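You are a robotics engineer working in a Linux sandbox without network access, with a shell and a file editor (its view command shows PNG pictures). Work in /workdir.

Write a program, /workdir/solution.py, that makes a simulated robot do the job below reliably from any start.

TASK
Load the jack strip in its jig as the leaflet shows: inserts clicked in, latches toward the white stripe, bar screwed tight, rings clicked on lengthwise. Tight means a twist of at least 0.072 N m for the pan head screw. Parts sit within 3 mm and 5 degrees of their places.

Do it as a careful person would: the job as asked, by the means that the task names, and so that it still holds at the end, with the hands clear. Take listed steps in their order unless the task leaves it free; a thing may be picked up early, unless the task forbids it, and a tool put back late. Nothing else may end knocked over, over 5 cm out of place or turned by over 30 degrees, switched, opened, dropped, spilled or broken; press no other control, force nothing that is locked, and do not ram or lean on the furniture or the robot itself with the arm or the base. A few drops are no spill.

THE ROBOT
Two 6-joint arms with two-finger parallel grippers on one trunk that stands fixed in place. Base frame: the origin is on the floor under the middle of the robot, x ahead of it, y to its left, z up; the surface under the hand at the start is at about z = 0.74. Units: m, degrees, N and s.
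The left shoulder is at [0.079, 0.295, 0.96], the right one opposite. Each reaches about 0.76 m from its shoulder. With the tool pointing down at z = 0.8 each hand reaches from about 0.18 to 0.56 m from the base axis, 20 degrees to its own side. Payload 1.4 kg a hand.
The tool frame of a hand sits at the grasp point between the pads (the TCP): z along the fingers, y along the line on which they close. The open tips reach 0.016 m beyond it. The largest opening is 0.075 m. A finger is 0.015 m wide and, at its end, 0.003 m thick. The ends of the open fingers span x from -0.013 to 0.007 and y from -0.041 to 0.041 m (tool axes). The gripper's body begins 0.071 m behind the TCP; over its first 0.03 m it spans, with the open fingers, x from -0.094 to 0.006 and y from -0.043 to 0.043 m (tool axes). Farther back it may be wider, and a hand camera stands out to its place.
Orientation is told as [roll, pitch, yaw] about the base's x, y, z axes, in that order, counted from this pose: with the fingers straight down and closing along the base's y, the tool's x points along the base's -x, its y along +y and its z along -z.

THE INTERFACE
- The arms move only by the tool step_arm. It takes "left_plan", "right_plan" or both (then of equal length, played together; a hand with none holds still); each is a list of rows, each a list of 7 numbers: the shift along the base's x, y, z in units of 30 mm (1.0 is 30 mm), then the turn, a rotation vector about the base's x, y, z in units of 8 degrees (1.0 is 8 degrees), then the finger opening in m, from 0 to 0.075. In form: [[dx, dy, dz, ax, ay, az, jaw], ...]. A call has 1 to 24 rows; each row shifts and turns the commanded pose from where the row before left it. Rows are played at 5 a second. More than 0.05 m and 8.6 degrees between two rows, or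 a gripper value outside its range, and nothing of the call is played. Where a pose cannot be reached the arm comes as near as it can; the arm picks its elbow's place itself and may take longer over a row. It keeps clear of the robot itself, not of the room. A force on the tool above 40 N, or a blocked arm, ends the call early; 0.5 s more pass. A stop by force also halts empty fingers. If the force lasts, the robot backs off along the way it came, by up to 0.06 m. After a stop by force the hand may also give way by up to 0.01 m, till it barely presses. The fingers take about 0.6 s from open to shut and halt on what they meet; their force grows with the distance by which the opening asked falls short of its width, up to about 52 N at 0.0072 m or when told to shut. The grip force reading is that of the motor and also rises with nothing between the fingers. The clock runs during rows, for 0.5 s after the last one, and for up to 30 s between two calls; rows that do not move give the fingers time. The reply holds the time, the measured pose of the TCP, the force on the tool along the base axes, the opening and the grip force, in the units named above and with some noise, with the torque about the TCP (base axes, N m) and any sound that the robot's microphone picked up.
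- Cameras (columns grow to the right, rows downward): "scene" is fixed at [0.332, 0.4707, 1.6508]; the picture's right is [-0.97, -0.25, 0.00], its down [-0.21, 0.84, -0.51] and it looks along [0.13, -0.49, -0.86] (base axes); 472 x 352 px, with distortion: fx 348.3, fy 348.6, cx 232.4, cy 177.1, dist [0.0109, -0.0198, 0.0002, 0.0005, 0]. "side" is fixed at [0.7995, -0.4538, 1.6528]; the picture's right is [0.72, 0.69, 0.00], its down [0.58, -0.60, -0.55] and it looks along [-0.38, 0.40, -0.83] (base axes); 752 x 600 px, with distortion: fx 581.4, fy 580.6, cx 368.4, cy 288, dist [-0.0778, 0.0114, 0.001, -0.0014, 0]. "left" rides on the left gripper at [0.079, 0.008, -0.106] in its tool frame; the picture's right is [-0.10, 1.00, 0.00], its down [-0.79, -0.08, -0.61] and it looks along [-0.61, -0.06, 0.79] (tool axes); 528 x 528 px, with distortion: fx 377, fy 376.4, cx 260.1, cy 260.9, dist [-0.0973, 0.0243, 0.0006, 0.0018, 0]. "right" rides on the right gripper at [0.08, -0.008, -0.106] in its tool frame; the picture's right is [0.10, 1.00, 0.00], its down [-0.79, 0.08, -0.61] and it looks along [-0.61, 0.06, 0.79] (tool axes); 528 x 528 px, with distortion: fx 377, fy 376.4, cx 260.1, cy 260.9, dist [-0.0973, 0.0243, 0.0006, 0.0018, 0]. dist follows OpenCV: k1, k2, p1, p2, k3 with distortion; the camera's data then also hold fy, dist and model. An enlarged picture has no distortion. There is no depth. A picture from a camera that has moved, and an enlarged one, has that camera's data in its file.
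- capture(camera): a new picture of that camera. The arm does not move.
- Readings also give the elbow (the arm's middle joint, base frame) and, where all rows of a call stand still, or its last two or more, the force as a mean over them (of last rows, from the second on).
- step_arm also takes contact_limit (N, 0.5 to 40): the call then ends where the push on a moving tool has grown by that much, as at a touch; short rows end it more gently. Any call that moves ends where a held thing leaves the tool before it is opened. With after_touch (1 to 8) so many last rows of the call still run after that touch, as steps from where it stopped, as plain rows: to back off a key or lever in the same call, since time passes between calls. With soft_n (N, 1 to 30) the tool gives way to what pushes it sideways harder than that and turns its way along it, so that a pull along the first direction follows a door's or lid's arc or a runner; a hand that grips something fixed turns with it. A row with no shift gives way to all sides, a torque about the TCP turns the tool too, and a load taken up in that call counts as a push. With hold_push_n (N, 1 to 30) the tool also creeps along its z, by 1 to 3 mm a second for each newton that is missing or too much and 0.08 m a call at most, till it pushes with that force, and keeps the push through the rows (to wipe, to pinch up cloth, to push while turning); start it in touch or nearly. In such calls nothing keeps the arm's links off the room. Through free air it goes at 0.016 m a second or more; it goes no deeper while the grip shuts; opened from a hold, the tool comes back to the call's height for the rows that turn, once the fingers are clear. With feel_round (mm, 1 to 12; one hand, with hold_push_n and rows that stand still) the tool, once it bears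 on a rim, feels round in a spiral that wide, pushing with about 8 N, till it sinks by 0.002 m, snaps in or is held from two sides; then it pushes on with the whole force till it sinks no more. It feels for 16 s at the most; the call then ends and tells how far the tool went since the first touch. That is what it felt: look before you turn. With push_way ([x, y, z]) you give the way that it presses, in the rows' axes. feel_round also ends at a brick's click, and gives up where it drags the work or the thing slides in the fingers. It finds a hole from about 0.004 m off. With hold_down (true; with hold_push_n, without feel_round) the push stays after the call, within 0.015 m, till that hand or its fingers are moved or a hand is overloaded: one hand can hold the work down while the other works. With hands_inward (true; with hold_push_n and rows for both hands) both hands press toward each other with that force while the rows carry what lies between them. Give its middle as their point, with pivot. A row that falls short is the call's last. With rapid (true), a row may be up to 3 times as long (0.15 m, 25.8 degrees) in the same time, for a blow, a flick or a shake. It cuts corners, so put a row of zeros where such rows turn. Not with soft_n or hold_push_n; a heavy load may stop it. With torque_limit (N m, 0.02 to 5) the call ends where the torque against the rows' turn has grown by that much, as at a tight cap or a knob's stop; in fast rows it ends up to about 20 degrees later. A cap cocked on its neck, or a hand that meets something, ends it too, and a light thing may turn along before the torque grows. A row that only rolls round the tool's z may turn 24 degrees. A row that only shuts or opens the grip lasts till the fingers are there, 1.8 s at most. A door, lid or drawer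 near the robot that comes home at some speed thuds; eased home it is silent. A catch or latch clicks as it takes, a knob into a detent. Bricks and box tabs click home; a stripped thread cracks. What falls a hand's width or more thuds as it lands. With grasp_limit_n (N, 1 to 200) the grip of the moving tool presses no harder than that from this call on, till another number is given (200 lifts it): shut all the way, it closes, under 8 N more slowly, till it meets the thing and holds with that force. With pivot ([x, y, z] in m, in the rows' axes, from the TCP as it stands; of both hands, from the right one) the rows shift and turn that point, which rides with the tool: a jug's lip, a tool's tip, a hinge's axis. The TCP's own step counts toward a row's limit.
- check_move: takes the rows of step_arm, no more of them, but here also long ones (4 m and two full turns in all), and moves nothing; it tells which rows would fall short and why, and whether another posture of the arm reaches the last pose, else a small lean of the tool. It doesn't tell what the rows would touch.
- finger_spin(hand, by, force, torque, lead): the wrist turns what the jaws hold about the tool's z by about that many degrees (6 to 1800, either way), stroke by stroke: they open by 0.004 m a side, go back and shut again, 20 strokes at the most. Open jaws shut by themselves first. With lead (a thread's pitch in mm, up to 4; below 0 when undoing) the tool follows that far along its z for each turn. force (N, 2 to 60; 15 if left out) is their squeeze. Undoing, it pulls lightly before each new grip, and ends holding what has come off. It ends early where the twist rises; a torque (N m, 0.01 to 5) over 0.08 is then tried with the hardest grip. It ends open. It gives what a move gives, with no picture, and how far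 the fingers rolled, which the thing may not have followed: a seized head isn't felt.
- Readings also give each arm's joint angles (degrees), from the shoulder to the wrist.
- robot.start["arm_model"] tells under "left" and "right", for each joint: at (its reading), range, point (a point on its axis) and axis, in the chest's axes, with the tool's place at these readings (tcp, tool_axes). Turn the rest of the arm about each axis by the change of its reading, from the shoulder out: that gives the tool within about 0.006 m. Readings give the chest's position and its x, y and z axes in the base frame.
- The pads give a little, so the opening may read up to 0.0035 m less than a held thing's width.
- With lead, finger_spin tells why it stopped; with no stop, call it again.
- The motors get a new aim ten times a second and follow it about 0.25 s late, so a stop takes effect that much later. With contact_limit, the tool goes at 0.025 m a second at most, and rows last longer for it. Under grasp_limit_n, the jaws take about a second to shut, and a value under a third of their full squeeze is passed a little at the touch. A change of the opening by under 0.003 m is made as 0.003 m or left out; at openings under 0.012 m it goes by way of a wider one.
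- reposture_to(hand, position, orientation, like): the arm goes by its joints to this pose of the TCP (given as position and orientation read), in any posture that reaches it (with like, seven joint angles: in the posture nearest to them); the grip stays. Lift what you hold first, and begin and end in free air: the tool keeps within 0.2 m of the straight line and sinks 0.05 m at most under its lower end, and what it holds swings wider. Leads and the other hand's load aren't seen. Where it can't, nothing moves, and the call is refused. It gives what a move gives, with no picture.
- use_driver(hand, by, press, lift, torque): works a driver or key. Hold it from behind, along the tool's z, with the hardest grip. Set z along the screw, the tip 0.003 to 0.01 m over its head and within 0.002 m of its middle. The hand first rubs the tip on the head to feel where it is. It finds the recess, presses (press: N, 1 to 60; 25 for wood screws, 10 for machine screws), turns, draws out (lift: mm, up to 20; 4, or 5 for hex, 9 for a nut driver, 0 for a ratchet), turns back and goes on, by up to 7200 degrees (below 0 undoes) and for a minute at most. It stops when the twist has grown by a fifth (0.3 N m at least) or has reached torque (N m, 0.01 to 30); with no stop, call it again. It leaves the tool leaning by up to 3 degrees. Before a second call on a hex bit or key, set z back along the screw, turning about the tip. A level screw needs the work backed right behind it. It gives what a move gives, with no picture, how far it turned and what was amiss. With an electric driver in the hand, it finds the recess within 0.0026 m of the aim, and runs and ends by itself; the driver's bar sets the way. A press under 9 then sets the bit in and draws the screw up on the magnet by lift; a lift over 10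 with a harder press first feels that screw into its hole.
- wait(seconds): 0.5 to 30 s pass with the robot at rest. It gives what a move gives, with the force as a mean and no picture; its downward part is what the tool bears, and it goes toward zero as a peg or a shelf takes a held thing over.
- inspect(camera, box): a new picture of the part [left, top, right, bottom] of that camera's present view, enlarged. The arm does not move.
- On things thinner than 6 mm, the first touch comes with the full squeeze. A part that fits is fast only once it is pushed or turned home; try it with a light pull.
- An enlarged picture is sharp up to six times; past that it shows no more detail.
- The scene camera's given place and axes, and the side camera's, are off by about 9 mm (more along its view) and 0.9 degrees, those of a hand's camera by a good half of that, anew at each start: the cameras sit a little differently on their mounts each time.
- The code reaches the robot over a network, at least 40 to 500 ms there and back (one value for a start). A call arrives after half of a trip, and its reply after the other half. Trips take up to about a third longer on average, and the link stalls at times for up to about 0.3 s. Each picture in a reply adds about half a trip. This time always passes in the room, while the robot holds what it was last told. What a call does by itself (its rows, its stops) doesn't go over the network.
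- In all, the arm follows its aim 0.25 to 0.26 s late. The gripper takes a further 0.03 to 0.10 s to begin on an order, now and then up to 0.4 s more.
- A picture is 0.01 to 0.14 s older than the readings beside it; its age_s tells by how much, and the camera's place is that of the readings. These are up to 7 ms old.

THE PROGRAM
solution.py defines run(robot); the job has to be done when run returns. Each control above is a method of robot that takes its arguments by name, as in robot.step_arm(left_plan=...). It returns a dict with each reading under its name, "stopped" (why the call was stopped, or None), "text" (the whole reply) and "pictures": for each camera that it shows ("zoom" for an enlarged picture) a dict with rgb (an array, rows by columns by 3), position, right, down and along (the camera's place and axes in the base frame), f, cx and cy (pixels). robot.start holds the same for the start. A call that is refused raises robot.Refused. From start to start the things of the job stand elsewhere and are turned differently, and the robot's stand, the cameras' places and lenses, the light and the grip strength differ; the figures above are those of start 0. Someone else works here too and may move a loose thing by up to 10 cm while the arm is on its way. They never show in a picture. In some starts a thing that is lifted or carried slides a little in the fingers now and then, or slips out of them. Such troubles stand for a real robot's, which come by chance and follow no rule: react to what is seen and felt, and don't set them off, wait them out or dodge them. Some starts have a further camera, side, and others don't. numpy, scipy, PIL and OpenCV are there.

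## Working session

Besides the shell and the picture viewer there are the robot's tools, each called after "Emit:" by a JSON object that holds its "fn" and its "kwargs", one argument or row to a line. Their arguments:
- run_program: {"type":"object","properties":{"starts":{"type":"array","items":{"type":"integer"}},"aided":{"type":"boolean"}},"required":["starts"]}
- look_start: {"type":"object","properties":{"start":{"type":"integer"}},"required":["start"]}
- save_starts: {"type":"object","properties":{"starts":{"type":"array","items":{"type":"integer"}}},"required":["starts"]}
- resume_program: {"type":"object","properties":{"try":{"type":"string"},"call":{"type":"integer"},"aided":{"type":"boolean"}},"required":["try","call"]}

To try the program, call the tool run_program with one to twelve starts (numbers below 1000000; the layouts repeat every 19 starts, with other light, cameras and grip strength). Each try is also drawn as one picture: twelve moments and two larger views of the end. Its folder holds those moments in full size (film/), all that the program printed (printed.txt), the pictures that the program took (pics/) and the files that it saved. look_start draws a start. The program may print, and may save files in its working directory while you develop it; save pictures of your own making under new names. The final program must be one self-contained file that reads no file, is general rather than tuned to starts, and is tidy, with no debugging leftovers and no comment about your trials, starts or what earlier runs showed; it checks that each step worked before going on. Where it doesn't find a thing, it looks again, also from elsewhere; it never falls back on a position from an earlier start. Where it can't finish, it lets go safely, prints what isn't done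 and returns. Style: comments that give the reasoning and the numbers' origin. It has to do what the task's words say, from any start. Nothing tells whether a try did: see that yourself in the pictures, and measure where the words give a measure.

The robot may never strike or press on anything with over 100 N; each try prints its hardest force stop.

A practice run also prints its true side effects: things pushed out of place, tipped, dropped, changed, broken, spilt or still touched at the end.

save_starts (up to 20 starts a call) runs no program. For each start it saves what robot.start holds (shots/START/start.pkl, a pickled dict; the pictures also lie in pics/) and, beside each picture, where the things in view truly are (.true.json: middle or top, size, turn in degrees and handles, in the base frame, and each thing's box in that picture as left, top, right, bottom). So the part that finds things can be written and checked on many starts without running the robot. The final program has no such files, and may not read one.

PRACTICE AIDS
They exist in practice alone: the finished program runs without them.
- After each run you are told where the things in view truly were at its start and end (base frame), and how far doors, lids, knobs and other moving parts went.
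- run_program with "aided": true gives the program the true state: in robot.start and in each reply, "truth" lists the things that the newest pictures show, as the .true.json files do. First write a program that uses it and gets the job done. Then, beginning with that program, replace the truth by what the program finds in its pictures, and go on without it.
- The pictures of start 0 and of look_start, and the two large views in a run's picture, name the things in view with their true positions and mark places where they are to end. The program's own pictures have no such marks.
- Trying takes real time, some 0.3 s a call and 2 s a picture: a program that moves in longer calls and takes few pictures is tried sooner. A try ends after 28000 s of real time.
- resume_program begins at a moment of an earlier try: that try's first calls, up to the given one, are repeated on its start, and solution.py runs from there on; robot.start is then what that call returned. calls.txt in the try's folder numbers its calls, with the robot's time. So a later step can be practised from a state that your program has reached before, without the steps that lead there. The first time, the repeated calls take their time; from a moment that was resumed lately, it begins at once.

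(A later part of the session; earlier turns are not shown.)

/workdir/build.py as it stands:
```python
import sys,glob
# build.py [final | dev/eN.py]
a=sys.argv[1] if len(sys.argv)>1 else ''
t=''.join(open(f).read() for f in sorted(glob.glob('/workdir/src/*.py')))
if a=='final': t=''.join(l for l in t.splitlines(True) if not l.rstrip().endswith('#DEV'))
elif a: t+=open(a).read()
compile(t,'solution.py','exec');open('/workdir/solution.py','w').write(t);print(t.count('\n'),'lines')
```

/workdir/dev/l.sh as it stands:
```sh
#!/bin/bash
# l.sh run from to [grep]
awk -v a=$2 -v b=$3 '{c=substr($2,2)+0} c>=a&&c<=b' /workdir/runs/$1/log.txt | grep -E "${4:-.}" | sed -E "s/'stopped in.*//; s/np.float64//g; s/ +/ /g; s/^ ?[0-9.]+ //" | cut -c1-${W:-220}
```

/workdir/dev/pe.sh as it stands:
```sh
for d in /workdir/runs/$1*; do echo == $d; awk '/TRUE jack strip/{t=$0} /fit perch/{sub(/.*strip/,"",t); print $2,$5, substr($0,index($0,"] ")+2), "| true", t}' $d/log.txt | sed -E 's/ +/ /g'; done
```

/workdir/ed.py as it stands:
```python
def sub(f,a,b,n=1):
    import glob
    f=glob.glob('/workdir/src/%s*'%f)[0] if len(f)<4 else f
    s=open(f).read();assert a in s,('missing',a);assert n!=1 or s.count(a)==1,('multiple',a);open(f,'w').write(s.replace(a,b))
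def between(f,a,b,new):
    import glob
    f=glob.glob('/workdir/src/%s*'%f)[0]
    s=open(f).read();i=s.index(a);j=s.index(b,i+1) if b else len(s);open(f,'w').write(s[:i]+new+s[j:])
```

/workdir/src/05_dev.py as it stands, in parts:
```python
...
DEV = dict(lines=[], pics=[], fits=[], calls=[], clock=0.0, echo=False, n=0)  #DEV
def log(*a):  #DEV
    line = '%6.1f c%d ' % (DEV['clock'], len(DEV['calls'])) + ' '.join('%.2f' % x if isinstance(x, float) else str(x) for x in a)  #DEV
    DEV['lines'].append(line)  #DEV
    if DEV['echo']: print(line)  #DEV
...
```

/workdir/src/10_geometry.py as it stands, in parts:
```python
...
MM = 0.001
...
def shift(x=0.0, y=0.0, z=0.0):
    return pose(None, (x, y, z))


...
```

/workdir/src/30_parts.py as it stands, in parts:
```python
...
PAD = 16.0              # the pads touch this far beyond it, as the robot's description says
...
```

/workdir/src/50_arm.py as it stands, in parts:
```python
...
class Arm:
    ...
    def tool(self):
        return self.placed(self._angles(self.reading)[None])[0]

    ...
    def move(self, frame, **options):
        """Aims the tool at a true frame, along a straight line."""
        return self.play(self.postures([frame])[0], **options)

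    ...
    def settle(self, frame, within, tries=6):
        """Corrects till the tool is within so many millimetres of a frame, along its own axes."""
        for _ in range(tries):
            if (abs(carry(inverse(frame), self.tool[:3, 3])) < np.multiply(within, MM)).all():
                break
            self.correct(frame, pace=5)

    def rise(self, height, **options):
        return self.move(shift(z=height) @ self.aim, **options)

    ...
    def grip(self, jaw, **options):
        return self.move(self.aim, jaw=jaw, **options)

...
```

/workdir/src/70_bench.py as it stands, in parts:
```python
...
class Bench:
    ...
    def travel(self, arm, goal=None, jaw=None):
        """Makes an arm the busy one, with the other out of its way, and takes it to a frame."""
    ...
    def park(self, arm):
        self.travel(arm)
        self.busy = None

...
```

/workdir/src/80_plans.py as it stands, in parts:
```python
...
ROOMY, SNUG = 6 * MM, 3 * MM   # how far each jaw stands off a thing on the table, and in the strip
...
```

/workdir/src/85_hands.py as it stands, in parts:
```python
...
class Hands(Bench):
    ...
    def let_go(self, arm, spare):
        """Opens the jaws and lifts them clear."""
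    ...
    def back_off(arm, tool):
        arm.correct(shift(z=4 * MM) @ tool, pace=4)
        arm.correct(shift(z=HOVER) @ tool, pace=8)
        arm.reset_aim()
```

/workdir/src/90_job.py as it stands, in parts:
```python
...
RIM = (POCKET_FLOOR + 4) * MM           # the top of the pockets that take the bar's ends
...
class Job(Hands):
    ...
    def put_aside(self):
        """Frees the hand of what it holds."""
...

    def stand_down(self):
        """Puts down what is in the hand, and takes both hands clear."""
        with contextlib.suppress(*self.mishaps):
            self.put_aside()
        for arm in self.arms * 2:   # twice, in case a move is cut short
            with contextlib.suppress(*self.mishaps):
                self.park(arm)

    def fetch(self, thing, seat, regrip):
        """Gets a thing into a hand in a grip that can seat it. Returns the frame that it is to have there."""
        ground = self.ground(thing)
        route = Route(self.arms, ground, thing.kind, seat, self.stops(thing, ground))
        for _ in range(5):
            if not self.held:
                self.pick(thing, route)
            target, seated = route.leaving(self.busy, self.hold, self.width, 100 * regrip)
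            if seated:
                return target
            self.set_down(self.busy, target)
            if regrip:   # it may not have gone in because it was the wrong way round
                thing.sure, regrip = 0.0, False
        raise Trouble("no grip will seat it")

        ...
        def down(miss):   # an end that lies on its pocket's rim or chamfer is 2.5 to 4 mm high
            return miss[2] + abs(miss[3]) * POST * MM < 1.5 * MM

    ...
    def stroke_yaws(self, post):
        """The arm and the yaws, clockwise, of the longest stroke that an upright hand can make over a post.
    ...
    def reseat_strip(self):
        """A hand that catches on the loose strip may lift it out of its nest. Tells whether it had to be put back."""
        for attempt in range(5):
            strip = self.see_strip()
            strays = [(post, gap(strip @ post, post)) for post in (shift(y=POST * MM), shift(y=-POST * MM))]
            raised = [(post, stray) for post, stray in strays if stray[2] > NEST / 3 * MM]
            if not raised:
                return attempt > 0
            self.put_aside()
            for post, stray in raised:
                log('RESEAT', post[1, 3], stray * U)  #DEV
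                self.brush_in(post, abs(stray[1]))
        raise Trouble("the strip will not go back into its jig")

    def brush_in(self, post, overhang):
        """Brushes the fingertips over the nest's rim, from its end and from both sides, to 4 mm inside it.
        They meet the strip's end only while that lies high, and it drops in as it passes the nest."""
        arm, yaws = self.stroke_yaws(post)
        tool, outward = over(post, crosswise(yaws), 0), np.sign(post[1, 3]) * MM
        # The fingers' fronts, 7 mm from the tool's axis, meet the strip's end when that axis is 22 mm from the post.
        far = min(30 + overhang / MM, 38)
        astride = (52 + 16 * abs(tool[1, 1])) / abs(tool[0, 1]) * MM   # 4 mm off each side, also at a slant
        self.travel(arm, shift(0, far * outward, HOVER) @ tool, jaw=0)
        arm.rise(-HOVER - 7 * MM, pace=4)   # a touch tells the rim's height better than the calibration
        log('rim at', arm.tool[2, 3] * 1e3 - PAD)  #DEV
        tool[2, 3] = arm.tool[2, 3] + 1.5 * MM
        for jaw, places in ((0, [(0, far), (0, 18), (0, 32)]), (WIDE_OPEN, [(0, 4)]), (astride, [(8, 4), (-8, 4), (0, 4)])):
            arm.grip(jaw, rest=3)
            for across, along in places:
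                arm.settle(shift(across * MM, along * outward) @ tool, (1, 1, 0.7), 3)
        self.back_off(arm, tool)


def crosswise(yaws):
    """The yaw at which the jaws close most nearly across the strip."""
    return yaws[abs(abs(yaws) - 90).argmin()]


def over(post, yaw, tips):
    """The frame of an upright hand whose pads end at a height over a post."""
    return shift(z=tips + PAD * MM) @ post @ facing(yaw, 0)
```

Emit:
{"fn": "run_program", "kwargs": {
  "starts": [58,56,50],
  "aided": true
}}

```text
start 58: the program ran to its end; ended at 371 s after 175 calls; force stops 6, the hardest at 48 N; side effects: none; picture: runs/025_start58/film.png
truly, at the start (base frame, m): cable support bar middle [0.518, 0.201, 0.746], turned 3.0 degrees; blue data jack middle [0.475, 0.277, 0.755], turned -111.0 degrees; yellow phone jack middle [0.374, -0.161, 0.755], turned -98.0 degrees; white coax coupler middle [0.403, 0.245, 0.757], turned -115.0 degrees; blue data jack middle [0.411, -0.19, 0.755], turned 4.0 degrees; green fiber coupler middle [0.415, -0.238, 0.756], turned -100.0 degrees; red alarm jack middle [0.516, 0.27, 0.755], turned 59.0 degrees; blue data jack middle [0.517, 0.343, 0.755], turned -114.0 degrees; white coax coupler middle [0.419, -0.14, 0.757], turned -69.0 degrees; yellow phone jack middle [0.511, -0.232, 0.755], turned 4.0 degrees; green fiber coupler middle [0.627, -0.174, 0.756], turned -97.0 degrees; pan head screw middle [0.6, 0.36, 0.757], turned -90.0 degrees; orange cable ring middle [0.6, -0.245, 0.762], turned 0.0 degrees; orange cable ring middle [0.6, -0.295, 0.762], turned 0.0 degrees; cross screwdriver middle [0.527, -0.436, 0.755], turned 23.0 degrees
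truly, at the end (base frame, m): cable support bar middle [0.518, 0.201, 0.746], turned 3.0 degrees; blue data jack middle [0.475, 0.277, 0.755], turned -111.0 degrees; yellow phone jack middle [0.374, -0.161, 0.755], turned -98.0 degrees; white coax coupler middle [0.403, 0.245, 0.757], turned -115.0 degrees; blue data jack middle [0.411, -0.19, 0.755], turned 4.0 degrees; green fiber coupler middle [0.415, -0.238, 0.756], turned -100.0 degrees; red alarm jack middle [0.516, 0.27, 0.755], turned 59.0 degrees; blue data jack middle [0.517, 0.343, 0.755], turned -114.0 degrees; white coax coupler middle [0.419, -0.14, 0.757], turned -69.0 degrees; yellow phone jack middle [0.511, -0.232, 0.755], turned 4.0 degrees; green fiber coupler middle [0.627, -0.174, 0.756], turned -97.0 degrees; pan head screw middle [0.6, 0.36, 0.757], turned -90.0 degrees; orange cable ring middle [0.6, -0.245, 0.762], turned 0.0 degrees; orange cable ring middle [0.6, -0.295, 0.762], turned 0.0 degrees; jack strip middle [0.505, 0.001, 0.788], turned -90.0 degrees; leaflet middle [0.856, 0.12, 0.873], turned -98.0 degrees
seated: False
Traceback (most recent call last):
  File "solution.py", line 2201, in run
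    spoil(1, -4, 0, 7, 0); print(1, job.reseat_strip())
                                    ~~~~~~~~~~~~~~~~^^
  File "solution.py", line 2122, in reseat_strip
    strip = self.see_strip()
  File "solution.py", line 2110, in see_strip
    self.travel(arm, side_on(arm, home[:3, 3]))
    ~~~~~~~~~~~^^^^^^^^^^^^^^^^^^^^^^^^^^^^^^^^
  File "solution.py", line 1110, in travel
    self.go(arm, goal, jaw)
    ~~~~~~~^^^^^^^^^^^^^^^^
  File "solution.py", line 1100, in go
    raise Trouble(f"the {arm.side} arm was stopped on its way")
<run_path>.Trouble: the left arm was stopped on its way

start 56: the program ran to its end; ended at 281 s after 135 calls; force stops 6, the hardest at 48 N; side effects: none; picture: runs/025_start56/film.png
truly, at the start (base frame, m): cable support bar middle [0.489, 0.23, 0.746], turned -6.0 degrees; blue data jack middle [0.429, 0.294, 0.755], turned -100.0 degrees; yellow phone jack middle [0.534, -0.227, 0.755], turned -104.0 degrees; white coax coupler middle [0.541, 0.352, 0.757], turned -83.0 degrees; blue data jack middle [0.354, -0.261, 0.755], turned 11.0 degrees; green fiber coupler middle [0.398, -0.317, 0.756], turned -112.0 degrees; red alarm jack middle [0.482, 0.279, 0.755], turned 94.0 degrees; blue data jack middle [0.548, 0.28, 0.755], turned -111.0 degrees; white coax coupler middle [0.583, -0.132, 0.757], turned -105.0 degrees; yellow phone jack middle [0.49, -0.316, 0.755], turned -12.0 degrees; green fiber coupler middle [0.549, -0.302, 0.756], turned -91.0 degrees; pan head screw middle [0.6, 0.36, 0.757], turned -90.0 degrees; orange cable ring middle [0.6, -0.245, 0.762], turned 0.0 degrees; pan head screw middle [0.6, 0.31, 0.757], turned -90.0 degrees; orange cable ring middle [0.6, -0.295, 0.762], turned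 0.0 degrees; cross screwdriver middle [0.603, -0.429, 0.755], turned -3.0 degrees
truly, at the end (base frame, m): cable support bar middle [0.489, 0.23, 0.746], turned -6.0 degrees; blue data jack middle [0.429, 0.294, 0.755], turned -100.0 degrees; yellow phone jack middle [0.534, -0.227, 0.755], turned -104.0 degrees; white coax coupler middle [0.541, 0.352, 0.757], turned -83.0 degrees; blue data jack middle [0.354, -0.261, 0.755], turned 11.0 degrees; green fiber coupler middle [0.398, -0.317, 0.756], turned -112.0 degrees; red alarm jack middle [0.482, 0.279, 0.755], turned 94.0 degrees; blue data jack middle [0.548, 0.28, 0.755], turned -111.0 degrees; white coax coupler middle [0.583, -0.132, 0.757], turned -105.0 degrees; yellow phone jack middle [0.49, -0.316, 0.755], turned -12.0 degrees; green fiber coupler middle [0.549, -0.302, 0.756], turned -91.0 degrees; pan head screw middle [0.6, 0.36, 0.757], turned -90.0 degrees; orange cable ring middle [0.6, -0.245, 0.762], turned 0.0 degrees; pan head screw middle [0.6, 0.31, 0.757], turned -90.0 degrees; orange cable ring middle [0.6, -0.295, 0.762], turned 0.0 degrees; jack strip middle [0.504, 0.003, 0.788], turned -89.0 degrees
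seated: False
Traceback (most recent call last):
  File "solution.py", line 2201, in run
    spoil(1, -4, 0, 7, 0); print(1, job.reseat_strip())
                                    ~~~~~~~~~~~~~~~~^^
  File "solution.py", line 2122, in reseat_strip
    strip = self.see_strip()
  File "solution.py", line 2110, in see_strip
    self.travel(arm, side_on(arm, home[:3, 3]))
    ~~~~~~~~~~~^^^^^^^^^^^^^^^^^^^^^^^^^^^^^^^^
  File "solution.py", line 1110, in travel
    self.go(arm, goal, jaw)
    ~~~~~~~^^^^^^^^^^^^^^^^
  File "solution.py", line 1100, in go
    raise Trouble(f"the {arm.side} arm was stopped on its way")
<run_path>.Trouble: the left arm was stopped on its way

start 50: the program ran to its end; ended at 468 s after 232 calls; force stops 6, the hardest at 50 N; side effects: op jig is still touched; picture: runs/025_start50/film.png
truly, at the start (base frame, m): cable support bar middle [0.544, 0.203, 0.746], turned 1.0 degrees; blue data jack middle [0.484, 0.265, 0.755], turned -71.0 degrees; yellow phone jack middle [0.401, -0.169, 0.755], turned -45.0 degrees; white coax coupler middle [0.538, 0.377, 0.757], turned -73.0 degrees; blue data jack middle [0.521, -0.244, 0.755], turned 24.0 degrees; green fiber coupler middle [0.428, -0.336, 0.756], turned -68.0 degrees; red alarm jack middle [0.426, 0.272, 0.755], turned 70.0 degrees; blue data jack middle [0.427, 0.335, 0.755], turned -153.0 degrees; white coax coupler middle [0.436, -0.265, 0.757], turned -98.0 degrees; yellow phone jack middle [0.557, -0.31, 0.755], turned -21.0 degrees; green fiber coupler middle [0.423, -0.222, 0.756], turned -93.0 degrees; pan head screw middle [0.6, 0.36, 0.757], turned -90.0 degrees; orange cable ring middle [0.6, -0.245, 0.762], turned 0.0 degrees; orange cable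 ring middle [0.6, -0.295, 0.762], turned 0.0 degrees; cross screwdriver middle [0.436, -0.444, 0.755], turned 2.0 degrees
truly, at the end (base frame, m): cable support bar middle [0.544, 0.203, 0.746], turned 1.0 degrees; blue data jack middle [0.484, 0.265, 0.755], turned -71.0 degrees; yellow phone jack middle [0.401, -0.169, 0.755], turned -45.0 degrees; white coax coupler middle [0.538, 0.377, 0.757], turned -73.0 degrees; blue data jack middle [0.521, -0.244, 0.755], turned 24.0 degrees; green fiber coupler middle [0.428, -0.336, 0.756], turned -68.0 degrees; red alarm jack middle [0.426, 0.272, 0.755], turned 70.0 degrees; blue data jack middle [0.427, 0.335, 0.755], turned -153.0 degrees; white coax coupler middle [0.436, -0.265, 0.757], turned -98.0 degrees; yellow phone jack middle [0.557, -0.31, 0.755], turned -21.0 degrees; green fiber coupler middle [0.423, -0.222, 0.756], turned -93.0 degrees; pan head screw middle [0.6, 0.36, 0.757], turned -90.0 degrees; orange cable ring middle [0.6, -0.245, 0.762], turned 0.0 degrees; orange cable ring middle [0.6, -0.295, 0.762], turned 0.0 degrees; jack strip middle [0.505, 0.002, 0.788], turned -90.0 degrees; cross screwdriver middle [0.436, -0.444, 0.755], turned 2.0 degrees
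seated: False
Traceback (most recent call last):
  File "solution.py", line 2201, in run
    spoil(1, -4, 0, 7, 0); print(1, job.reseat_strip())
                                    ~~~~~~~~~~~~~~~~^^
  File "solution.py", line 2122, in reseat_strip
    strip = self.see_strip()
  File "solution.py", line 2110, in see_strip
    self.travel(arm, side_on(arm, home[:3, 3]))
    ~~~~~~~~~~~^^^^^^^^^^^^^^^^^^^^^^^^^^^^^^^^
  File "solution.py", line 1110, in travel
    self.go(arm, goal, jaw)
    ~~~~~~~^^^^^^^^^^^^^^^^
  File "solution.py", line 1100, in go
    raise Trouble(f"the {arm.side} arm was stopped on its way")
<run_path>.Trouble: the left arm was stopped on its way
```

```bash
cd /workdir/dev && grep -h "rim at" ../runs/025*/log.txt; W=175 ./l.sh 025_start56 105 135 "mv|STEP|RESEAT|perch|jack strip|rim" | sed 's/T \[[^]]*\]//' | head -50; bash pe.sh 025 | cut -d'|' -f1
```

```text
 248.3 c104 rim at -2.84
 302.6 c136 rim at -2.45
 364.7 c169 rim at -2.61
 421.4 c200 rim at -2.61
 237.3 c103 rim at -3.16
 261.9 c110 rim at -2.87
 323.8 c143 rim at -2.95
c105 mv l 1 [ -1.6 143.3 13.2] lag [-2.4 -1.8 3.7 -0.6 0.1 -0.3] F [ 4.4 -0.7 6.8]  jaw 0.00 46.40 
c106 mv l 1 [ -1.5 143.8 13.4] lag [-3.1 -1.7 3.4 -0.8 0.2 -0.3] F [0.2 0.3 4.3]  jaw 0.00 45.70 
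c107 mv l 1 [ -1.5 143. 13.7] lag [-3.9 -2.7 3.1 -0.7 0.3 -0.3] F [-5.6 1.9 3.1]  jaw 0.00 46.30 
c108 mv l 3 [ -1.8 138.6 14. ] lag [-5. 4.9 3.1 0.7 0.6 -0.1] F [-0.6 3.6 4.7]  jaw 0.00 46.20 
c109 mv l 2 [ -1.5 136.4 13.7] lag [-5.6 10.2 2.4 2. 1. -0.3] F [3.2 5.3 9. ]  jaw 0.00 46.00 
c110 mv l 2 [ -1.7 135.8 13.6] lag [-6.6 14.6 1.9 3.4 1.2 -0. ] F [0.5 8.4 9.5]  jaw 0.00 46.20 
c111 mv l 3 [ -0.7 138.8 13.7] lag [-6.4 3.7 1.9 0.8 1.4 0.2] F [0.2 0.8 5.5]  jaw 0.00 45.80 
c112 mv l 1 [ -0.6 139.6 13.8] lag [-6.6 0.4 1.7 -0. 1.6 0.1] F [-2.5 1.4 3.6]  jaw 0.00 45.70 
c113 mv l 1 [ 0.3 141.4 14. ] lag [-6. -1.2 1.7 -0.8 1.3 0.2] F [ 5. -0.8 4.3]  jaw 0.00 46.10 
c114 mv l 4 [ 19.8 140.4 16.6] lag [13.4 -2.1 4. -0.8 -3. 0.5] F [3.7 0.5 3.2]  jaw 74.70 0.10 
c115 mv l 6 [ -4.3 121.9 12.3] lag [ 4.6 2.7 1. 0.5 -1.4 0.4] F [-5.6 3.5 0.5]  jaw 75.00 0.00 
c116 mv l 2 [ -3.5 116.3 13.2] lag [ 2.1 2. 0.8 0.4 -0.7 0.2] F [-6.6 1.8 1.5]  jaw 75.00 0.10 
c117 mv l 1 [ -2.8 115.9 12.5] lag [ 0.4 1.7 -0.4 0.5 -0.1 0.2] F [ 4.5 -0.2 -0.7]  jaw 75.00 0.10 
c118 mv l 4 [ -0.8 115.7 12.3] lag [ 2.4 1.6 -0.6 0.4 -0.6 0.3] F [ 7.6 -1.5 -0.2]  jaw 69.90 60.20 
c119 mv l 4 [ 1.3 117.7 11.7] lag [-3.4 3.4 -2.3 2.3 0.3 0.4] F [-17.6 1.3 -1.3]  jaw 69.90 60.20 
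c120 mv l 2 [ 2.1 118.2 12. ] lag [-8.3 4.7 -3.7 3. 1.3 0.2] F [-3.8 -5.4 -0.5]  jaw 69.60 60.00 
c121 mv l 2 [ 2.4 118.1 11.7] lag [-12.9 5.8 -5.3 3.1 2.5 0.1] F [-22. -0.5 -1.3]  jaw 69.60 59.90 
c122 mv l 9 [ -0.8 115.4 10.8] lag [-1.8 4.3 -7.6 -0. 1. -0.3] F [ 7.3 1. -0.4]  jaw 69.90 59.60 stopped in row 9 (left hand): the arm was blocked (hand o
c123 mv l 2 [ -0.9 115.4 10.6] lag [ 6.1 -0.2 -2.7 -1.5 -0.8 -0.3] F [ 6.1 0. -1.9]  jaw 69.90 60.30 stopped in row 2 (left hand): the arm was blocked (h
c124 mv l 2 [ -0.9 115.5 10.4] lag [ 6. -0.1 -2.9 -1.4 -1.2 -0.2] F [ 6.9 0.5 -0.1]  jaw 69.90 59.90 stopped in row 2 (left hand): the arm was blocked (ha
c125 mv l 4 [ 0. 117.7 10.9] lag [ 0.4 2. -2.6 1.1 -0.2 0.1] F [-6.1 0. -0.8]  jaw 69.90 59.60 ['stops so far: 3']
c126 mv l 1 [ -0.2 117.7 11.2] lag [ 0.1 2.9 -4.8 2. -0.4 0. ] F [-16.1 1.3 -3.8]  jaw 69.90 60.00 ['stops so far: 3']
c127 mv l 1 [ 0.3 118.3 11.7] lag [ 0.5 4.3 -6.5 2.7 -0.7 0. ] F [-2.2 -4.6 -3.5]  jaw 69.90 59.50 ['stops so far: 3']
c128 mv l 2 [ 0. 117.2 12.5] lag [ 0.2 8.6 -11.4 3.6 -0.6 -0.1] F [-16.2 2.3 -9.3]  jaw 69.90 59.50 ['stops so far: 3']
c129 mv l 4 [ 0.9 117.3 11.6] lag [ 0.6 13.1 -38.3 4.8 -0.6 -0.3] F [11.2 -3.2 0.7]  jaw 69.90 59.90 stopped in row 4 (left hand): the force on the tool pa
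c130 mv l 0 [ 0.5 117.3 10.6] lag [-0.4 0. -1. 0.1 0.2 0. ] F [-9.4 1.8 -0.5]  jaw 69.90 60.20 reset ['stops so far: 4, the hardest at 47 N']
c131 mv l 39 [ 1. 117.3 11.8] lag [ 128.4 -40.8 -149.7 -4.7 30. 138.1] F [ 9.2 -3.1 -3.3]  jaw 69.60 60.10 stopped in row 4 (left hand): the force on the
c132 mv l 34 [ 1. 117. 11.8] lag [ 283. -317.3 -167.9 5. 2.8 60.1] F [10. -3.4 -3.3]  jaw 69.60 60.00 stopped in row 4 (left hand): the force on the tool 
c133 mv l 34 [ 1.1 116.8 12. ] lag [ 283. -317.5 -167.8 5.5 2.6 60.2] F [ 7.6 -3.3 -4.4]  jaw 69.90 59.80 stopped in row 4 (left hand): the force on the t
c134 mv l 34 [ 1. 116.9 11.9] lag [ 282.9 -317.4 -167.9 5.9 2.4 60.1] F [ 9.6 -3.4 -3.3]  jaw 69.90 60.10 stopped in row 4 (left hand): the force on the t
c135 mv l 34 [ 0.8 116.9 11.8] lag [ 282.7 -317.4 -168.1 6.2 2.3 60.1] F [ 5. -1.6 -3.2]  jaw 69.90 59.80 stopped in row 4 (left hand): the force on the t
== /workdir/runs/025_start50
c83 p44 0.54 [-0.01 0.37 -0.17 0.03 -0.03 0.06] 
c101 p45 0.46 [-3.42 0.91 7.15 -0.03 0.1 0.07] 
c164 p47 0.49 [-1.25 3.73 3.71 1.77 0.99 0.86] 
c197 p49 0.47 [0.16 3.13 3.4 1.73 0.02 0.15] 
== /workdir/runs/025_start56
c83 p45 0.59 [ 0.03 0.24 -0.12 0.02 0.03 0.05] 
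c100 p47 0.50 [-0.62 2.25 3.48 1.72 1.12 0.52] 
== /workdir/runs/025_start58
c89 p51 0.58 [-0.01 0.31 -0.09 0.01 -0. 0.04] 
c107 p53 0.48 [-0.5 3.12 3.47 1.7 1.03 0.44] 
c140 p55 0.49 [0.12 1.68 3.46 1.75 0.05 0.16] 
```

```bash
cd /workdir && cat > /tmp/p6.py <<'E'
import sys; sys.path.insert(0,'/workdir')
from ed import *
between('90','        tool[2, 3] = arm.tool','            for across, along in places','''        tool[2, 3] = arm.tool[2, 3] + 2.8 * MM   # the strip's end is 6 mm thick
        arm.move(shift(0, far * outward, 2 * MM) @ tool, pace=4)
        for jaw, places in ((0, [(0, far), (0, 18), (0, 32)]), (astride + 12 * MM, [(0, 4)]),
                            (astride, [(8, 4), (-8, 4), (0, 4)])):
            arm.grip(jaw, rest=3)
''')
between('90','    def stand_down(self):','    def fetch(','''    def stand_down(self):
        """Puts down what is in the hand, and takes both hands clear."""
        with contextlib.suppress(*self.mishaps):
            self.put_aside()
        for arm in self.arms * 2:   # twice, in case a move is cut short
            try:
                self.park(arm)
            except self.mishaps:    # the fingers may be caught on something
                self.let_go(self.busy, ROOMY)

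''')
E
python3 /tmp/p6.py; python3 build.py dev/e21.py
```

```text
2217 lines
```

Emit:
{"fn": "run_program", "kwargs": {
  "starts": [58,56,50],
  "aided": true
}}

```text
start 58: the program ran to its end; ended at 792 s after 379 calls; force stops 0; side effects: none; picture: runs/026_start58/film.png
truly, at the start (base frame, m): cable support bar middle [0.518, 0.201, 0.746], turned 3.0 degrees; blue data jack middle [0.475, 0.277, 0.755], turned -111.0 degrees; yellow phone jack middle [0.374, -0.161, 0.755], turned -98.0 degrees; white coax coupler middle [0.403, 0.245, 0.757], turned -115.0 degrees; blue data jack middle [0.411, -0.19, 0.755], turned 4.0 degrees; green fiber coupler middle [0.415, -0.238, 0.756], turned -100.0 degrees; red alarm jack middle [0.516, 0.27, 0.755], turned 59.0 degrees; blue data jack middle [0.517, 0.343, 0.755], turned -114.0 degrees; white coax coupler middle [0.419, -0.14, 0.757], turned -69.0 degrees; yellow phone jack middle [0.511, -0.232, 0.755], turned 4.0 degrees; green fiber coupler middle [0.627, -0.174, 0.756], turned -97.0 degrees; pan head screw middle [0.6, 0.36, 0.757], turned -90.0 degrees; orange cable ring middle [0.6, -0.245, 0.762], turned 0.0 degrees; orange cable ring middle [0.6, -0.295, 0.762], turned 0.0 degrees; cross screwdriver middle [0.527, -0.436, 0.755], turned 23.0 degrees
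truly, at the end (base frame, m): cable support bar middle [0.518, 0.201, 0.746], turned 3.0 degrees; blue data jack middle [0.475, 0.277, 0.755], turned -111.0 degrees; yellow phone jack middle [0.374, -0.161, 0.755], turned -98.0 degrees; white coax coupler middle [0.403, 0.245, 0.757], turned -115.0 degrees; blue data jack middle [0.411, -0.19, 0.755], turned 4.0 degrees; green fiber coupler middle [0.415, -0.238, 0.756], turned -100.0 degrees; red alarm jack middle [0.516, 0.27, 0.755], turned 59.0 degrees; blue data jack middle [0.505, 0.087, 0.777], turned -90.0 degrees; white coax coupler middle [0.419, -0.14, 0.757], turned -69.0 degrees; yellow phone jack middle [0.511, -0.232, 0.755], turned 4.0 degrees; green fiber coupler middle [0.627, -0.174, 0.756], turned -97.0 degrees; pan head screw middle [0.6, 0.36, 0.757], turned -90.0 degrees; orange cable ring middle [0.6, -0.245, 0.762], turned 0.0 degrees; orange cable ring middle [0.6, -0.295, 0.762], turned 0.0 degrees; cross screwdriver middle [0.527, -0.436, 0.755], turned 23.0 degrees
seated: False
1 True
Traceback (most recent call last):
  File "solution.py", line 2207, in run
    spoil(-1, 0, -4, 7, 0); print(2, job.reseat_strip())
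                                     ~~~~~~~~~~~~~~~~^^
  File "solution.py", line 2133, in reseat_strip
    raise Trouble("the strip will not go back into its jig")
<run_path>.Trouble: the strip will not go back into its jig

start 56: the program ran to its end; ended at 519 s after 268 calls; force stops 0; side effects: none; picture: runs/026_start56/film.png
truly, at the start (base frame, m): cable support bar middle [0.489, 0.23, 0.746], turned -6.0 degrees; blue data jack middle [0.429, 0.294, 0.755], turned -100.0 degrees; yellow phone jack middle [0.534, -0.227, 0.755], turned -104.0 degrees; white coax coupler middle [0.541, 0.352, 0.757], turned -83.0 degrees; blue data jack middle [0.354, -0.261, 0.755], turned 11.0 degrees; green fiber coupler middle [0.398, -0.317, 0.756], turned -112.0 degrees; red alarm jack middle [0.482, 0.279, 0.755], turned 94.0 degrees; blue data jack middle [0.548, 0.28, 0.755], turned -111.0 degrees; white coax coupler middle [0.583, -0.132, 0.757], turned -105.0 degrees; yellow phone jack middle [0.49, -0.316, 0.755], turned -12.0 degrees; green fiber coupler middle [0.549, -0.302, 0.756], turned -91.0 degrees; pan head screw middle [0.6, 0.36, 0.757], turned -90.0 degrees; orange cable ring middle [0.6, -0.245, 0.762], turned 0.0 degrees; pan head screw middle [0.6, 0.31, 0.757], turned -90.0 degrees; orange cable ring middle [0.6, -0.295, 0.762], turned 0.0 degrees; cross screwdriver middle [0.603, -0.429, 0.755], turned -3.0 degrees
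truly, at the end (base frame, m): cable support bar middle [0.489, 0.23, 0.746], turned -6.0 degrees; blue data jack middle [0.429, 0.294, 0.755], turned -100.0 degrees; yellow phone jack middle [0.534, -0.227, 0.755], turned -104.0 degrees; white coax coupler middle [0.541, 0.352, 0.757], turned -83.0 degrees; blue data jack middle [0.354, -0.261, 0.755], turned 11.0 degrees; green fiber coupler middle [0.398, -0.317, 0.756], turned -112.0 degrees; red alarm jack middle [0.482, 0.279, 0.755], turned 94.0 degrees; blue data jack middle [0.548, 0.28, 0.755], turned -111.0 degrees; white coax coupler middle [0.583, -0.132, 0.757], turned -105.0 degrees; yellow phone jack middle [0.49, -0.316, 0.755], turned -12.0 degrees; green fiber coupler middle [0.549, -0.302, 0.756], turned -91.0 degrees; pan head screw middle [0.6, 0.36, 0.757], turned -90.0 degrees; orange cable ring middle [0.6, -0.245, 0.762], turned 0.0 degrees; pan head screw middle [0.6, 0.31, 0.757], turned -90.0 degrees; orange cable ring middle [0.6, -0.295, 0.762], turned 0.0 degrees; cross screwdriver middle [0.603, -0.429, 0.755], turned -3.0 degrees
seated: False
Traceback (most recent call last):
  File "solution.py", line 2205, in run
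    spoil(1, -4, 0, 7, 0); print(1, job.reseat_strip())
                                    ~~~~~~~~~~~~~~~~^^
  File "solution.py", line 2133, in reseat_strip
    raise Trouble("the strip will not go back into its jig")
<run_path>.Trouble: the strip will not go back into its jig

start 50: the program ran to its end; ended at 806 s after 395 calls; force stops 0; side effects: none; picture: runs/026_start50/film.png
truly, at the start (base frame, m): cable support bar middle [0.544, 0.203, 0.746], turned 1.0 degrees; blue data jack middle [0.484, 0.265, 0.755], turned -71.0 degrees; yellow phone jack middle [0.401, -0.169, 0.755], turned -45.0 degrees; white coax coupler middle [0.538, 0.377, 0.757], turned -73.0 degrees; blue data jack middle [0.521, -0.244, 0.755], turned 24.0 degrees; green fiber coupler middle [0.428, -0.336, 0.756], turned -68.0 degrees; red alarm jack middle [0.426, 0.272, 0.755], turned 70.0 degrees; blue data jack middle [0.427, 0.335, 0.755], turned -153.0 degrees; white coax coupler middle [0.436, -0.265, 0.757], turned -98.0 degrees; yellow phone jack middle [0.557, -0.31, 0.755], turned -21.0 degrees; green fiber coupler middle [0.423, -0.222, 0.756], turned -93.0 degrees; pan head screw middle [0.6, 0.36, 0.757], turned -90.0 degrees; orange cable ring middle [0.6, -0.245, 0.762], turned 0.0 degrees; orange cable ring middle [0.6, -0.295, 0.762], turned 0.0 degrees; cross screwdriver middle [0.436, -0.444, 0.755], turned 2.0 degrees
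truly, at the end (base frame, m): cable support bar middle [0.544, 0.203, 0.746], turned 1.0 degrees; blue data jack middle [0.484, 0.265, 0.755], turned -71.0 degrees; yellow phone jack middle [0.401, -0.169, 0.755], turned -45.0 degrees; white coax coupler middle [0.538, 0.377, 0.757], turned -73.0 degrees; blue data jack middle [0.521, -0.244, 0.755], turned 24.0 degrees; green fiber coupler middle [0.428, -0.336, 0.756], turned -68.0 degrees; red alarm jack middle [0.426, 0.272, 0.755], turned 70.0 degrees; blue data jack middle [0.505, 0.088, 0.776], turned -91.0 degrees; white coax coupler middle [0.436, -0.265, 0.757], turned -98.0 degrees; yellow phone jack middle [0.557, -0.31, 0.755], turned -21.0 degrees; green fiber coupler middle [0.423, -0.222, 0.756], turned -93.0 degrees; pan head screw middle [0.6, 0.36, 0.757], turned -90.0 degrees; orange cable ring middle [0.6, -0.245, 0.762], turned 0.0 degrees; orange cable ring middle [0.6, -0.295, 0.762], turned 0.0 degrees; cross screwdriver middle [0.436, -0.444, 0.755], turned 2.0 degrees
seated: False
1 True
Traceback (most recent call last):
  File "solution.py", line 2207, in run
    spoil(-1, 0, -4, 7, 0); print(2, job.reseat_strip())
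                                     ~~~~~~~~~~~~~~~~^^
  File "solution.py", line 2133, in reseat_strip
    raise Trouble("the strip will not go back into its jig")
<run_path>.Trouble: the strip will not go back into its jig
```

```bash
cd /workdir/dev && bash pe.sh 026 | cut -d'|' -f1; a=$(grep -n "RESEAT" ../runs/026_start56/log.txt | sed -n 2p | awk '{print $3}' | tr -d c); W=170 ./l.sh 026_start56 $a $((a+16)) "mv|STEP|RESEAT|jack strip|rim" | sed 's/jaw.*//' | head -30;  a=$(grep -n "RESEAT" ../runs/026_start50/log.txt | tail -2 | head -1 | awk '{print $3}' | tr -d c); W=170 ./l.sh 026_start50 $a $((a+16)) "mv|STEP|RESEAT|jack strip|rim" | sed 's/jaw.*//' | head -30
```

```text
== /workdir/runs/026_start50
c85 p46 0.54 [-0.01 0.38 -0.17 0.03 -0.02 0.06] 
c105 p48 0.46 [-2.51 -0.33 3.51 -0.06 10.8 0.61] 
c166 p50 0.59 [ 0.43 -0.28 -0.17 -0. 0.18 -0.01] 
c238 p73 0.47 [ 1.11 -4.71 3.43 -1.72 -0.83 0.12] 
c268 p75 0.50 [ 0.4 -5.13 3.37 -1.73 0.19 -0.18] 
c299 p76 0.49 [ 0.83 -3.54 3.36 -1.73 0.15 -0.04] 
c330 p78 0.50 [ 0.57 -3.65 3.4 -1.72 0.15 -0.17] 
c361 p79 0.50 [ 0.42 -3.07 3.41 -1.73 0.15 -0.24] 
== /workdir/runs/026_start56
c83 p45 0.58 [ 0.01 0.25 -0.12 0.02 0.03 0.04] 
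c104 p47 0.50 [-0.06 2.27 3.54 1.72 1.1 0.5 ] 
c137 p48 0.51 [0.69 1.37 3.49 1.77 0.08 0.02] 
c170 p49 0.51 [0.37 1.5 3.45 1.78 0.12 0.28] 
c201 p50 0.51 [0.43 1.34 3.5 1.77 0.13 0.21] 
c235 p51 0.52 [0.32 1.44 3.47 1.77 0.14 0.29] 
== /workdir/runs/026_start58
c89 p50 0.58 [-0.02 0.32 -0.09 0. 0. 0.05] 
c109 p52 0.47 [0.23 3.58 3.51 1.7 1.04 0.41] 
c138 p54 0.56 [-0. 0.36 -0.11 0.01 -0. -0.09] 
c225 p91 0.49 [ 0.82 -3.28 3.4 -1.73 0.09 -0.01] 
c255 p93 0.52 [ 0.41 -3.39 3.41 -1.73 0.18 -0.25] 
c284 p94 0.52 [ 0.45 -3.79 3.4 -1.74 0.22 -0.24] 
c315 p95 0.52 [ 0.9 -3.7 3.4 -1.74 0.17 -0.01] 
c345 p97 0.50 [ 0.18 -0.63 3.64 -1.74 0.21 -0.33] 
c137 RESEAT 0.11 [0.64 1.32 6.94 1.77 0.08 0.02]
c138 mv l 41 [-30.8 133.6 98.1] lag [-30.3 -11.6 58.2 -3.2 -5.1 -26.3] F [ 1.8 -1.2 1.1] T [-0.04, 0.05, -0.06] 
c139 mv l 41 [ -1. 142.7 42.9] lag [-1. -0.6 1.9 -0.1 0.1 -0.3] F [0. 0.1 2.1] T [-0.06, 0.04, -0.05] 
c140 mv l 9 [ -0.3 142.2 13.3] lag [-0.2 -1.1 4.3 -0.2 0.1 -0.3] F [-5. 0.6 6.5] T [0.04, -0.07, 0.01] 
c140 rim at -2.69
c141 mv l 3 [ 0.1 142. 16.4] lag [ 0.1 -1.3 -1.7 -0.2 0.1 -0.3] F [-2.1 0.5 -1.3] T [-0.06, -0.06, 0.0] 
c142 mv l 4 [ 0.2 142. 16.6] lag [ 0.2 -1.3 -1.5 -0.2 -0. -0.3] F [-1.2 0.1 -1.4] T [-0.1, -0.04, -0.02] 
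c143 mv l 1 [ 0.3 142. 16.6] lag [ 0.4 -1.9 -1.2 -0.3 -0.1 -0.4] F [-1.4 0.1 -1.4] T [-0.05, 0.0, -0.02] 
c144 mv l 1 [ 0.5 142.8 16.6] lag [ 0.7 -1.8 -1. -0.2 -0.1 -0.4] F [ 4.1 -0.6 -1.5] T [-0.04, -0.03, -0.06] 
c145 mv l 3 [ -0.5 132.7 17.2] lag [ 0. -0.1 -0.1 -0.2 -0.2 -0.4] F [-6.3 1.5 1. ] T [-0.05, 0.0, -0.04] 
c146 mv l 1 [ 0.1 130.7 17.5] lag [ 0.4 -0.3 0.8 -0.3 -0.4 -0.5] F [-5.6 2.7 2. ] T [-0.04, -0.03, -0.05] 
c147 mv l 1 [ 0.3 130.3 17.3] lag [ 0.7 -0.4 1.2 -0.2 -0.1 -0.2] F [1. 0.9 2.3] T [-0.05, -0.01, -0.06] 
c148 mv l 3 [ 0.5 142.2 14.6] lag [ 1. -1.2 -0.8 -0.4 0.1 0.3] F [ 6.2 -3.2 0.7] T [-0.01, -0.02, 0.09] 
c149 mv l 1 [ -0.3 142.4 14.8] lag [ 0.5 -1.9 -1.4 -0.6 0.2 0.5] F [ 5.8 -1.7 -1.5] T [-0.02, -0.02, 0.02] 
c150 mv l 1 [ -1.2 144.2 14.7] lag [-0.6 -0.8 -2.1 -0.5 0.2 0.5] F [ 6. -2.2 -2.1] T [0.0, 0.03, 0.01] 
c151 mv l 4 [ 0.3 145.6 16.3] lag [ 0.9 0.5 -0.5 -0.2 0.1 0.1] F [ 1.2 -0.7 0.7] T [-0.01, 0.01, 0.02] 
c152 mv l 6 [ 0.1 117.2 16.7] lag [ 0.8 0.6 -0.1 0. -0.2 -0.2] F [ 3.1 0.7 -0.1] T [0.02, 0.05, -0.1] 
c153 mv l 1 [ 0.7 117.1 16.2] lag [ 1.5 1.1 -0.3 0.1 -0.2 -0.2] F [-6.2 1.3 1. ] T [0.0, -0.06, -0.07] 
c330 RESEAT -0.11 [ 0.25 -3.6 6.76 -1.72 0.15 -0.17]
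c331 mv r 40 [ -23.5 -136.4 92.3] lag [-23.2 9.1 51.3 1.5 -3.5 20.9] F [-7.7 -1.5 -0.8] T [0.03, -0.01, 0.06] 
c332 mv r 40 [ 0.1 -146.5 42.8] lag [ 0.1 -0.9 1.8 0.2 0. 0.3] F [-0.3 0.5 1.5] T [-0.05, 0.04, 0.08] 
c333 mv r 9 [ -0.1 -146.2 13.2] lag [-0.1 -0.6 4.2 0.3 0.1 0.3] F [-6.3 -3. 6.8] T [-0.04, -0.01, -0.05] 
c333 rim at -2.80
c334 mv r 3 [ -0.6 -145.3 15.6] lag [-0.7 0.3 -2.4 0.4 0.2 0.4] F [ 0.8 0.1 -1.8] T [0.02, -0.02, 0.08] 
c335 mv r 4 [ -0.4 -145.2 15.7] lag [-0.5 0.4 -2.3 0.4 0.2 0.4] F [-0.2 0.4 -3.1] T [0.02, -0.03, 0.02] 
c336 mv r 3 [ 1.3 -131.2 18.8] lag [1. 0.2 0.7 0.3 0.1 0.3] F [-6.3 -2. 1.6] T [0.09, -0.07, 0.04] 
c337 mv r 1 [ 0.5 -131. 17.6] lag [ 0.9 -0.2 1.3 0.2 0.1 0.4] F [7.2 1.3 2.7] T [0.0, 0.09, 0.04] 
c338 mv r 1 [ 0.3 -130.7 17.3] lag [ 0.9 -0.5 1.7 0.2 0.2 0.4] F [-3.3 -2.2 1.5] T [0.09, -0.03, 0.0] 
c339 mv r 3 [ 1. -135.5 17.1] lag [ 1.7 7.1 2.4 1.8 -0.4 0.2] F [6. 3.7 1.5] T [-0.03, 0.07, -0.03] 
c340 mv r 2 [ 0.8 -148.4 16.3] lag [ 2.1 1.6 2. 0.3 -0.3 -0.2] F [1.7 0.6 1.1] T [0.02, -0.06, -0.02] 
c341 mv r 1 [ -0.3 -147.1 15.2] lag [ 1.4 -0.4 1. -0.2 -0.1 -0.3] F [-5.1 -0.7 1.7] T [-0.01, -0.04, -0.03] 
c342 mv r 4 [ -2.9 -146.4 15.6] lag [-1.3 0.2 1.3 0.2 0.3 0.4] F [-5.9 -0.7 0.7] T [-0.02, 0.07, 0.0] 
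c343 mv r 7 [ 2.1 -117.6 14.5] lag [ 1.8 -0.5 0.1 0.2 -0.2 0.2] F [-5.8 -2.4 0.5] T [0.04, 0.03, 0.05] 
c344 mv r 1 [ 1.7 -115.8 15.3] lag [ 2.6 0.5 0.1 0.1 -0.4 0.2] F [-4.6 -1.7 0.6] T [0.05, 0.01, 0.02] 
c345 mv r 1 [ 0.9 -116.1 15.3] lag [ 2.6 0.4 -0.2 0. -0.4 0.2] F [5.9 1.6 0.4] T [-0.04, 0.11, 0.03] 
c346 mv r 4 [ 0.8 -116.3 15.8] lag [ 2.5 0.1 0.3 0. -0.2 0.1] F [-1.9 -0.4 0.9] T [-0.03, -0.03, 0.0] 
```

```bash
cd /workdir && cat > /tmp/p7.py <<'E'
import sys; sys.path.insert(0,'/workdir')
from ed import *
between('90','    def brush_in(self','def crosswise','''    def shove_in(self, post, overhang):
        """Shoves a raised end of the strip inward and then to both sides: it drops in as it passes the nest.
        A grip would not do, as it would lever the other end out."""
        def visit(tips, *places):
            for across, outward in places:
                frame = shift(across * MM, outward * MM * np.sign(post[1, 3])) @ over(post, crosswise(yaws), tips)
                arm.settle(frame, (1, 1, 0.7), 3)

        arm, yaws = self.stroke_yaws(post)
        far = 32 + overhang / MM   # the fingers' fronts meet the post when the tool is 18 mm from its middle
        self.travel(arm, shift(y=far * MM * np.sign(post[1, 3])) @ over(post, crosswise(yaws), RIM + 15 * MM), jaw=0)
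        visit(RIM - 6 * MM, (0, far), (0, 12), (0, 31))
        # The sides are shoved from just over the nest's rim, so as to miss the strip once it is down.
        arm.rise(-RIM - MM, pace=4)
        tips = arm.tool[2, 3] + (2.5 - PAD) * MM
        log('rim at', arm.tool[2, 3] * 1e3 - PAD)  #DEV
        astride = (52 + 16 * abs(arm.tool[1, 1])) / abs(arm.tool[0, 1]) * MM   # 4 mm off each side, also at a slant
        arm.rise(9 * MM, pace=4)
        for jaw, places in ((astride + 12 * MM, [(0, 4)]), (astride, [(8, 4), (-8, 4), (0, 4)])):
            arm.grip(jaw, rest=3)
            visit(tips, *places)
        self.back_off(arm, arm.tool)


''')
sub('90','self.brush_in(','self.shove_in(')
E
python3 /tmp/p7.py; python3 build.py dev/e21.py
```

```text
2220 lines
```

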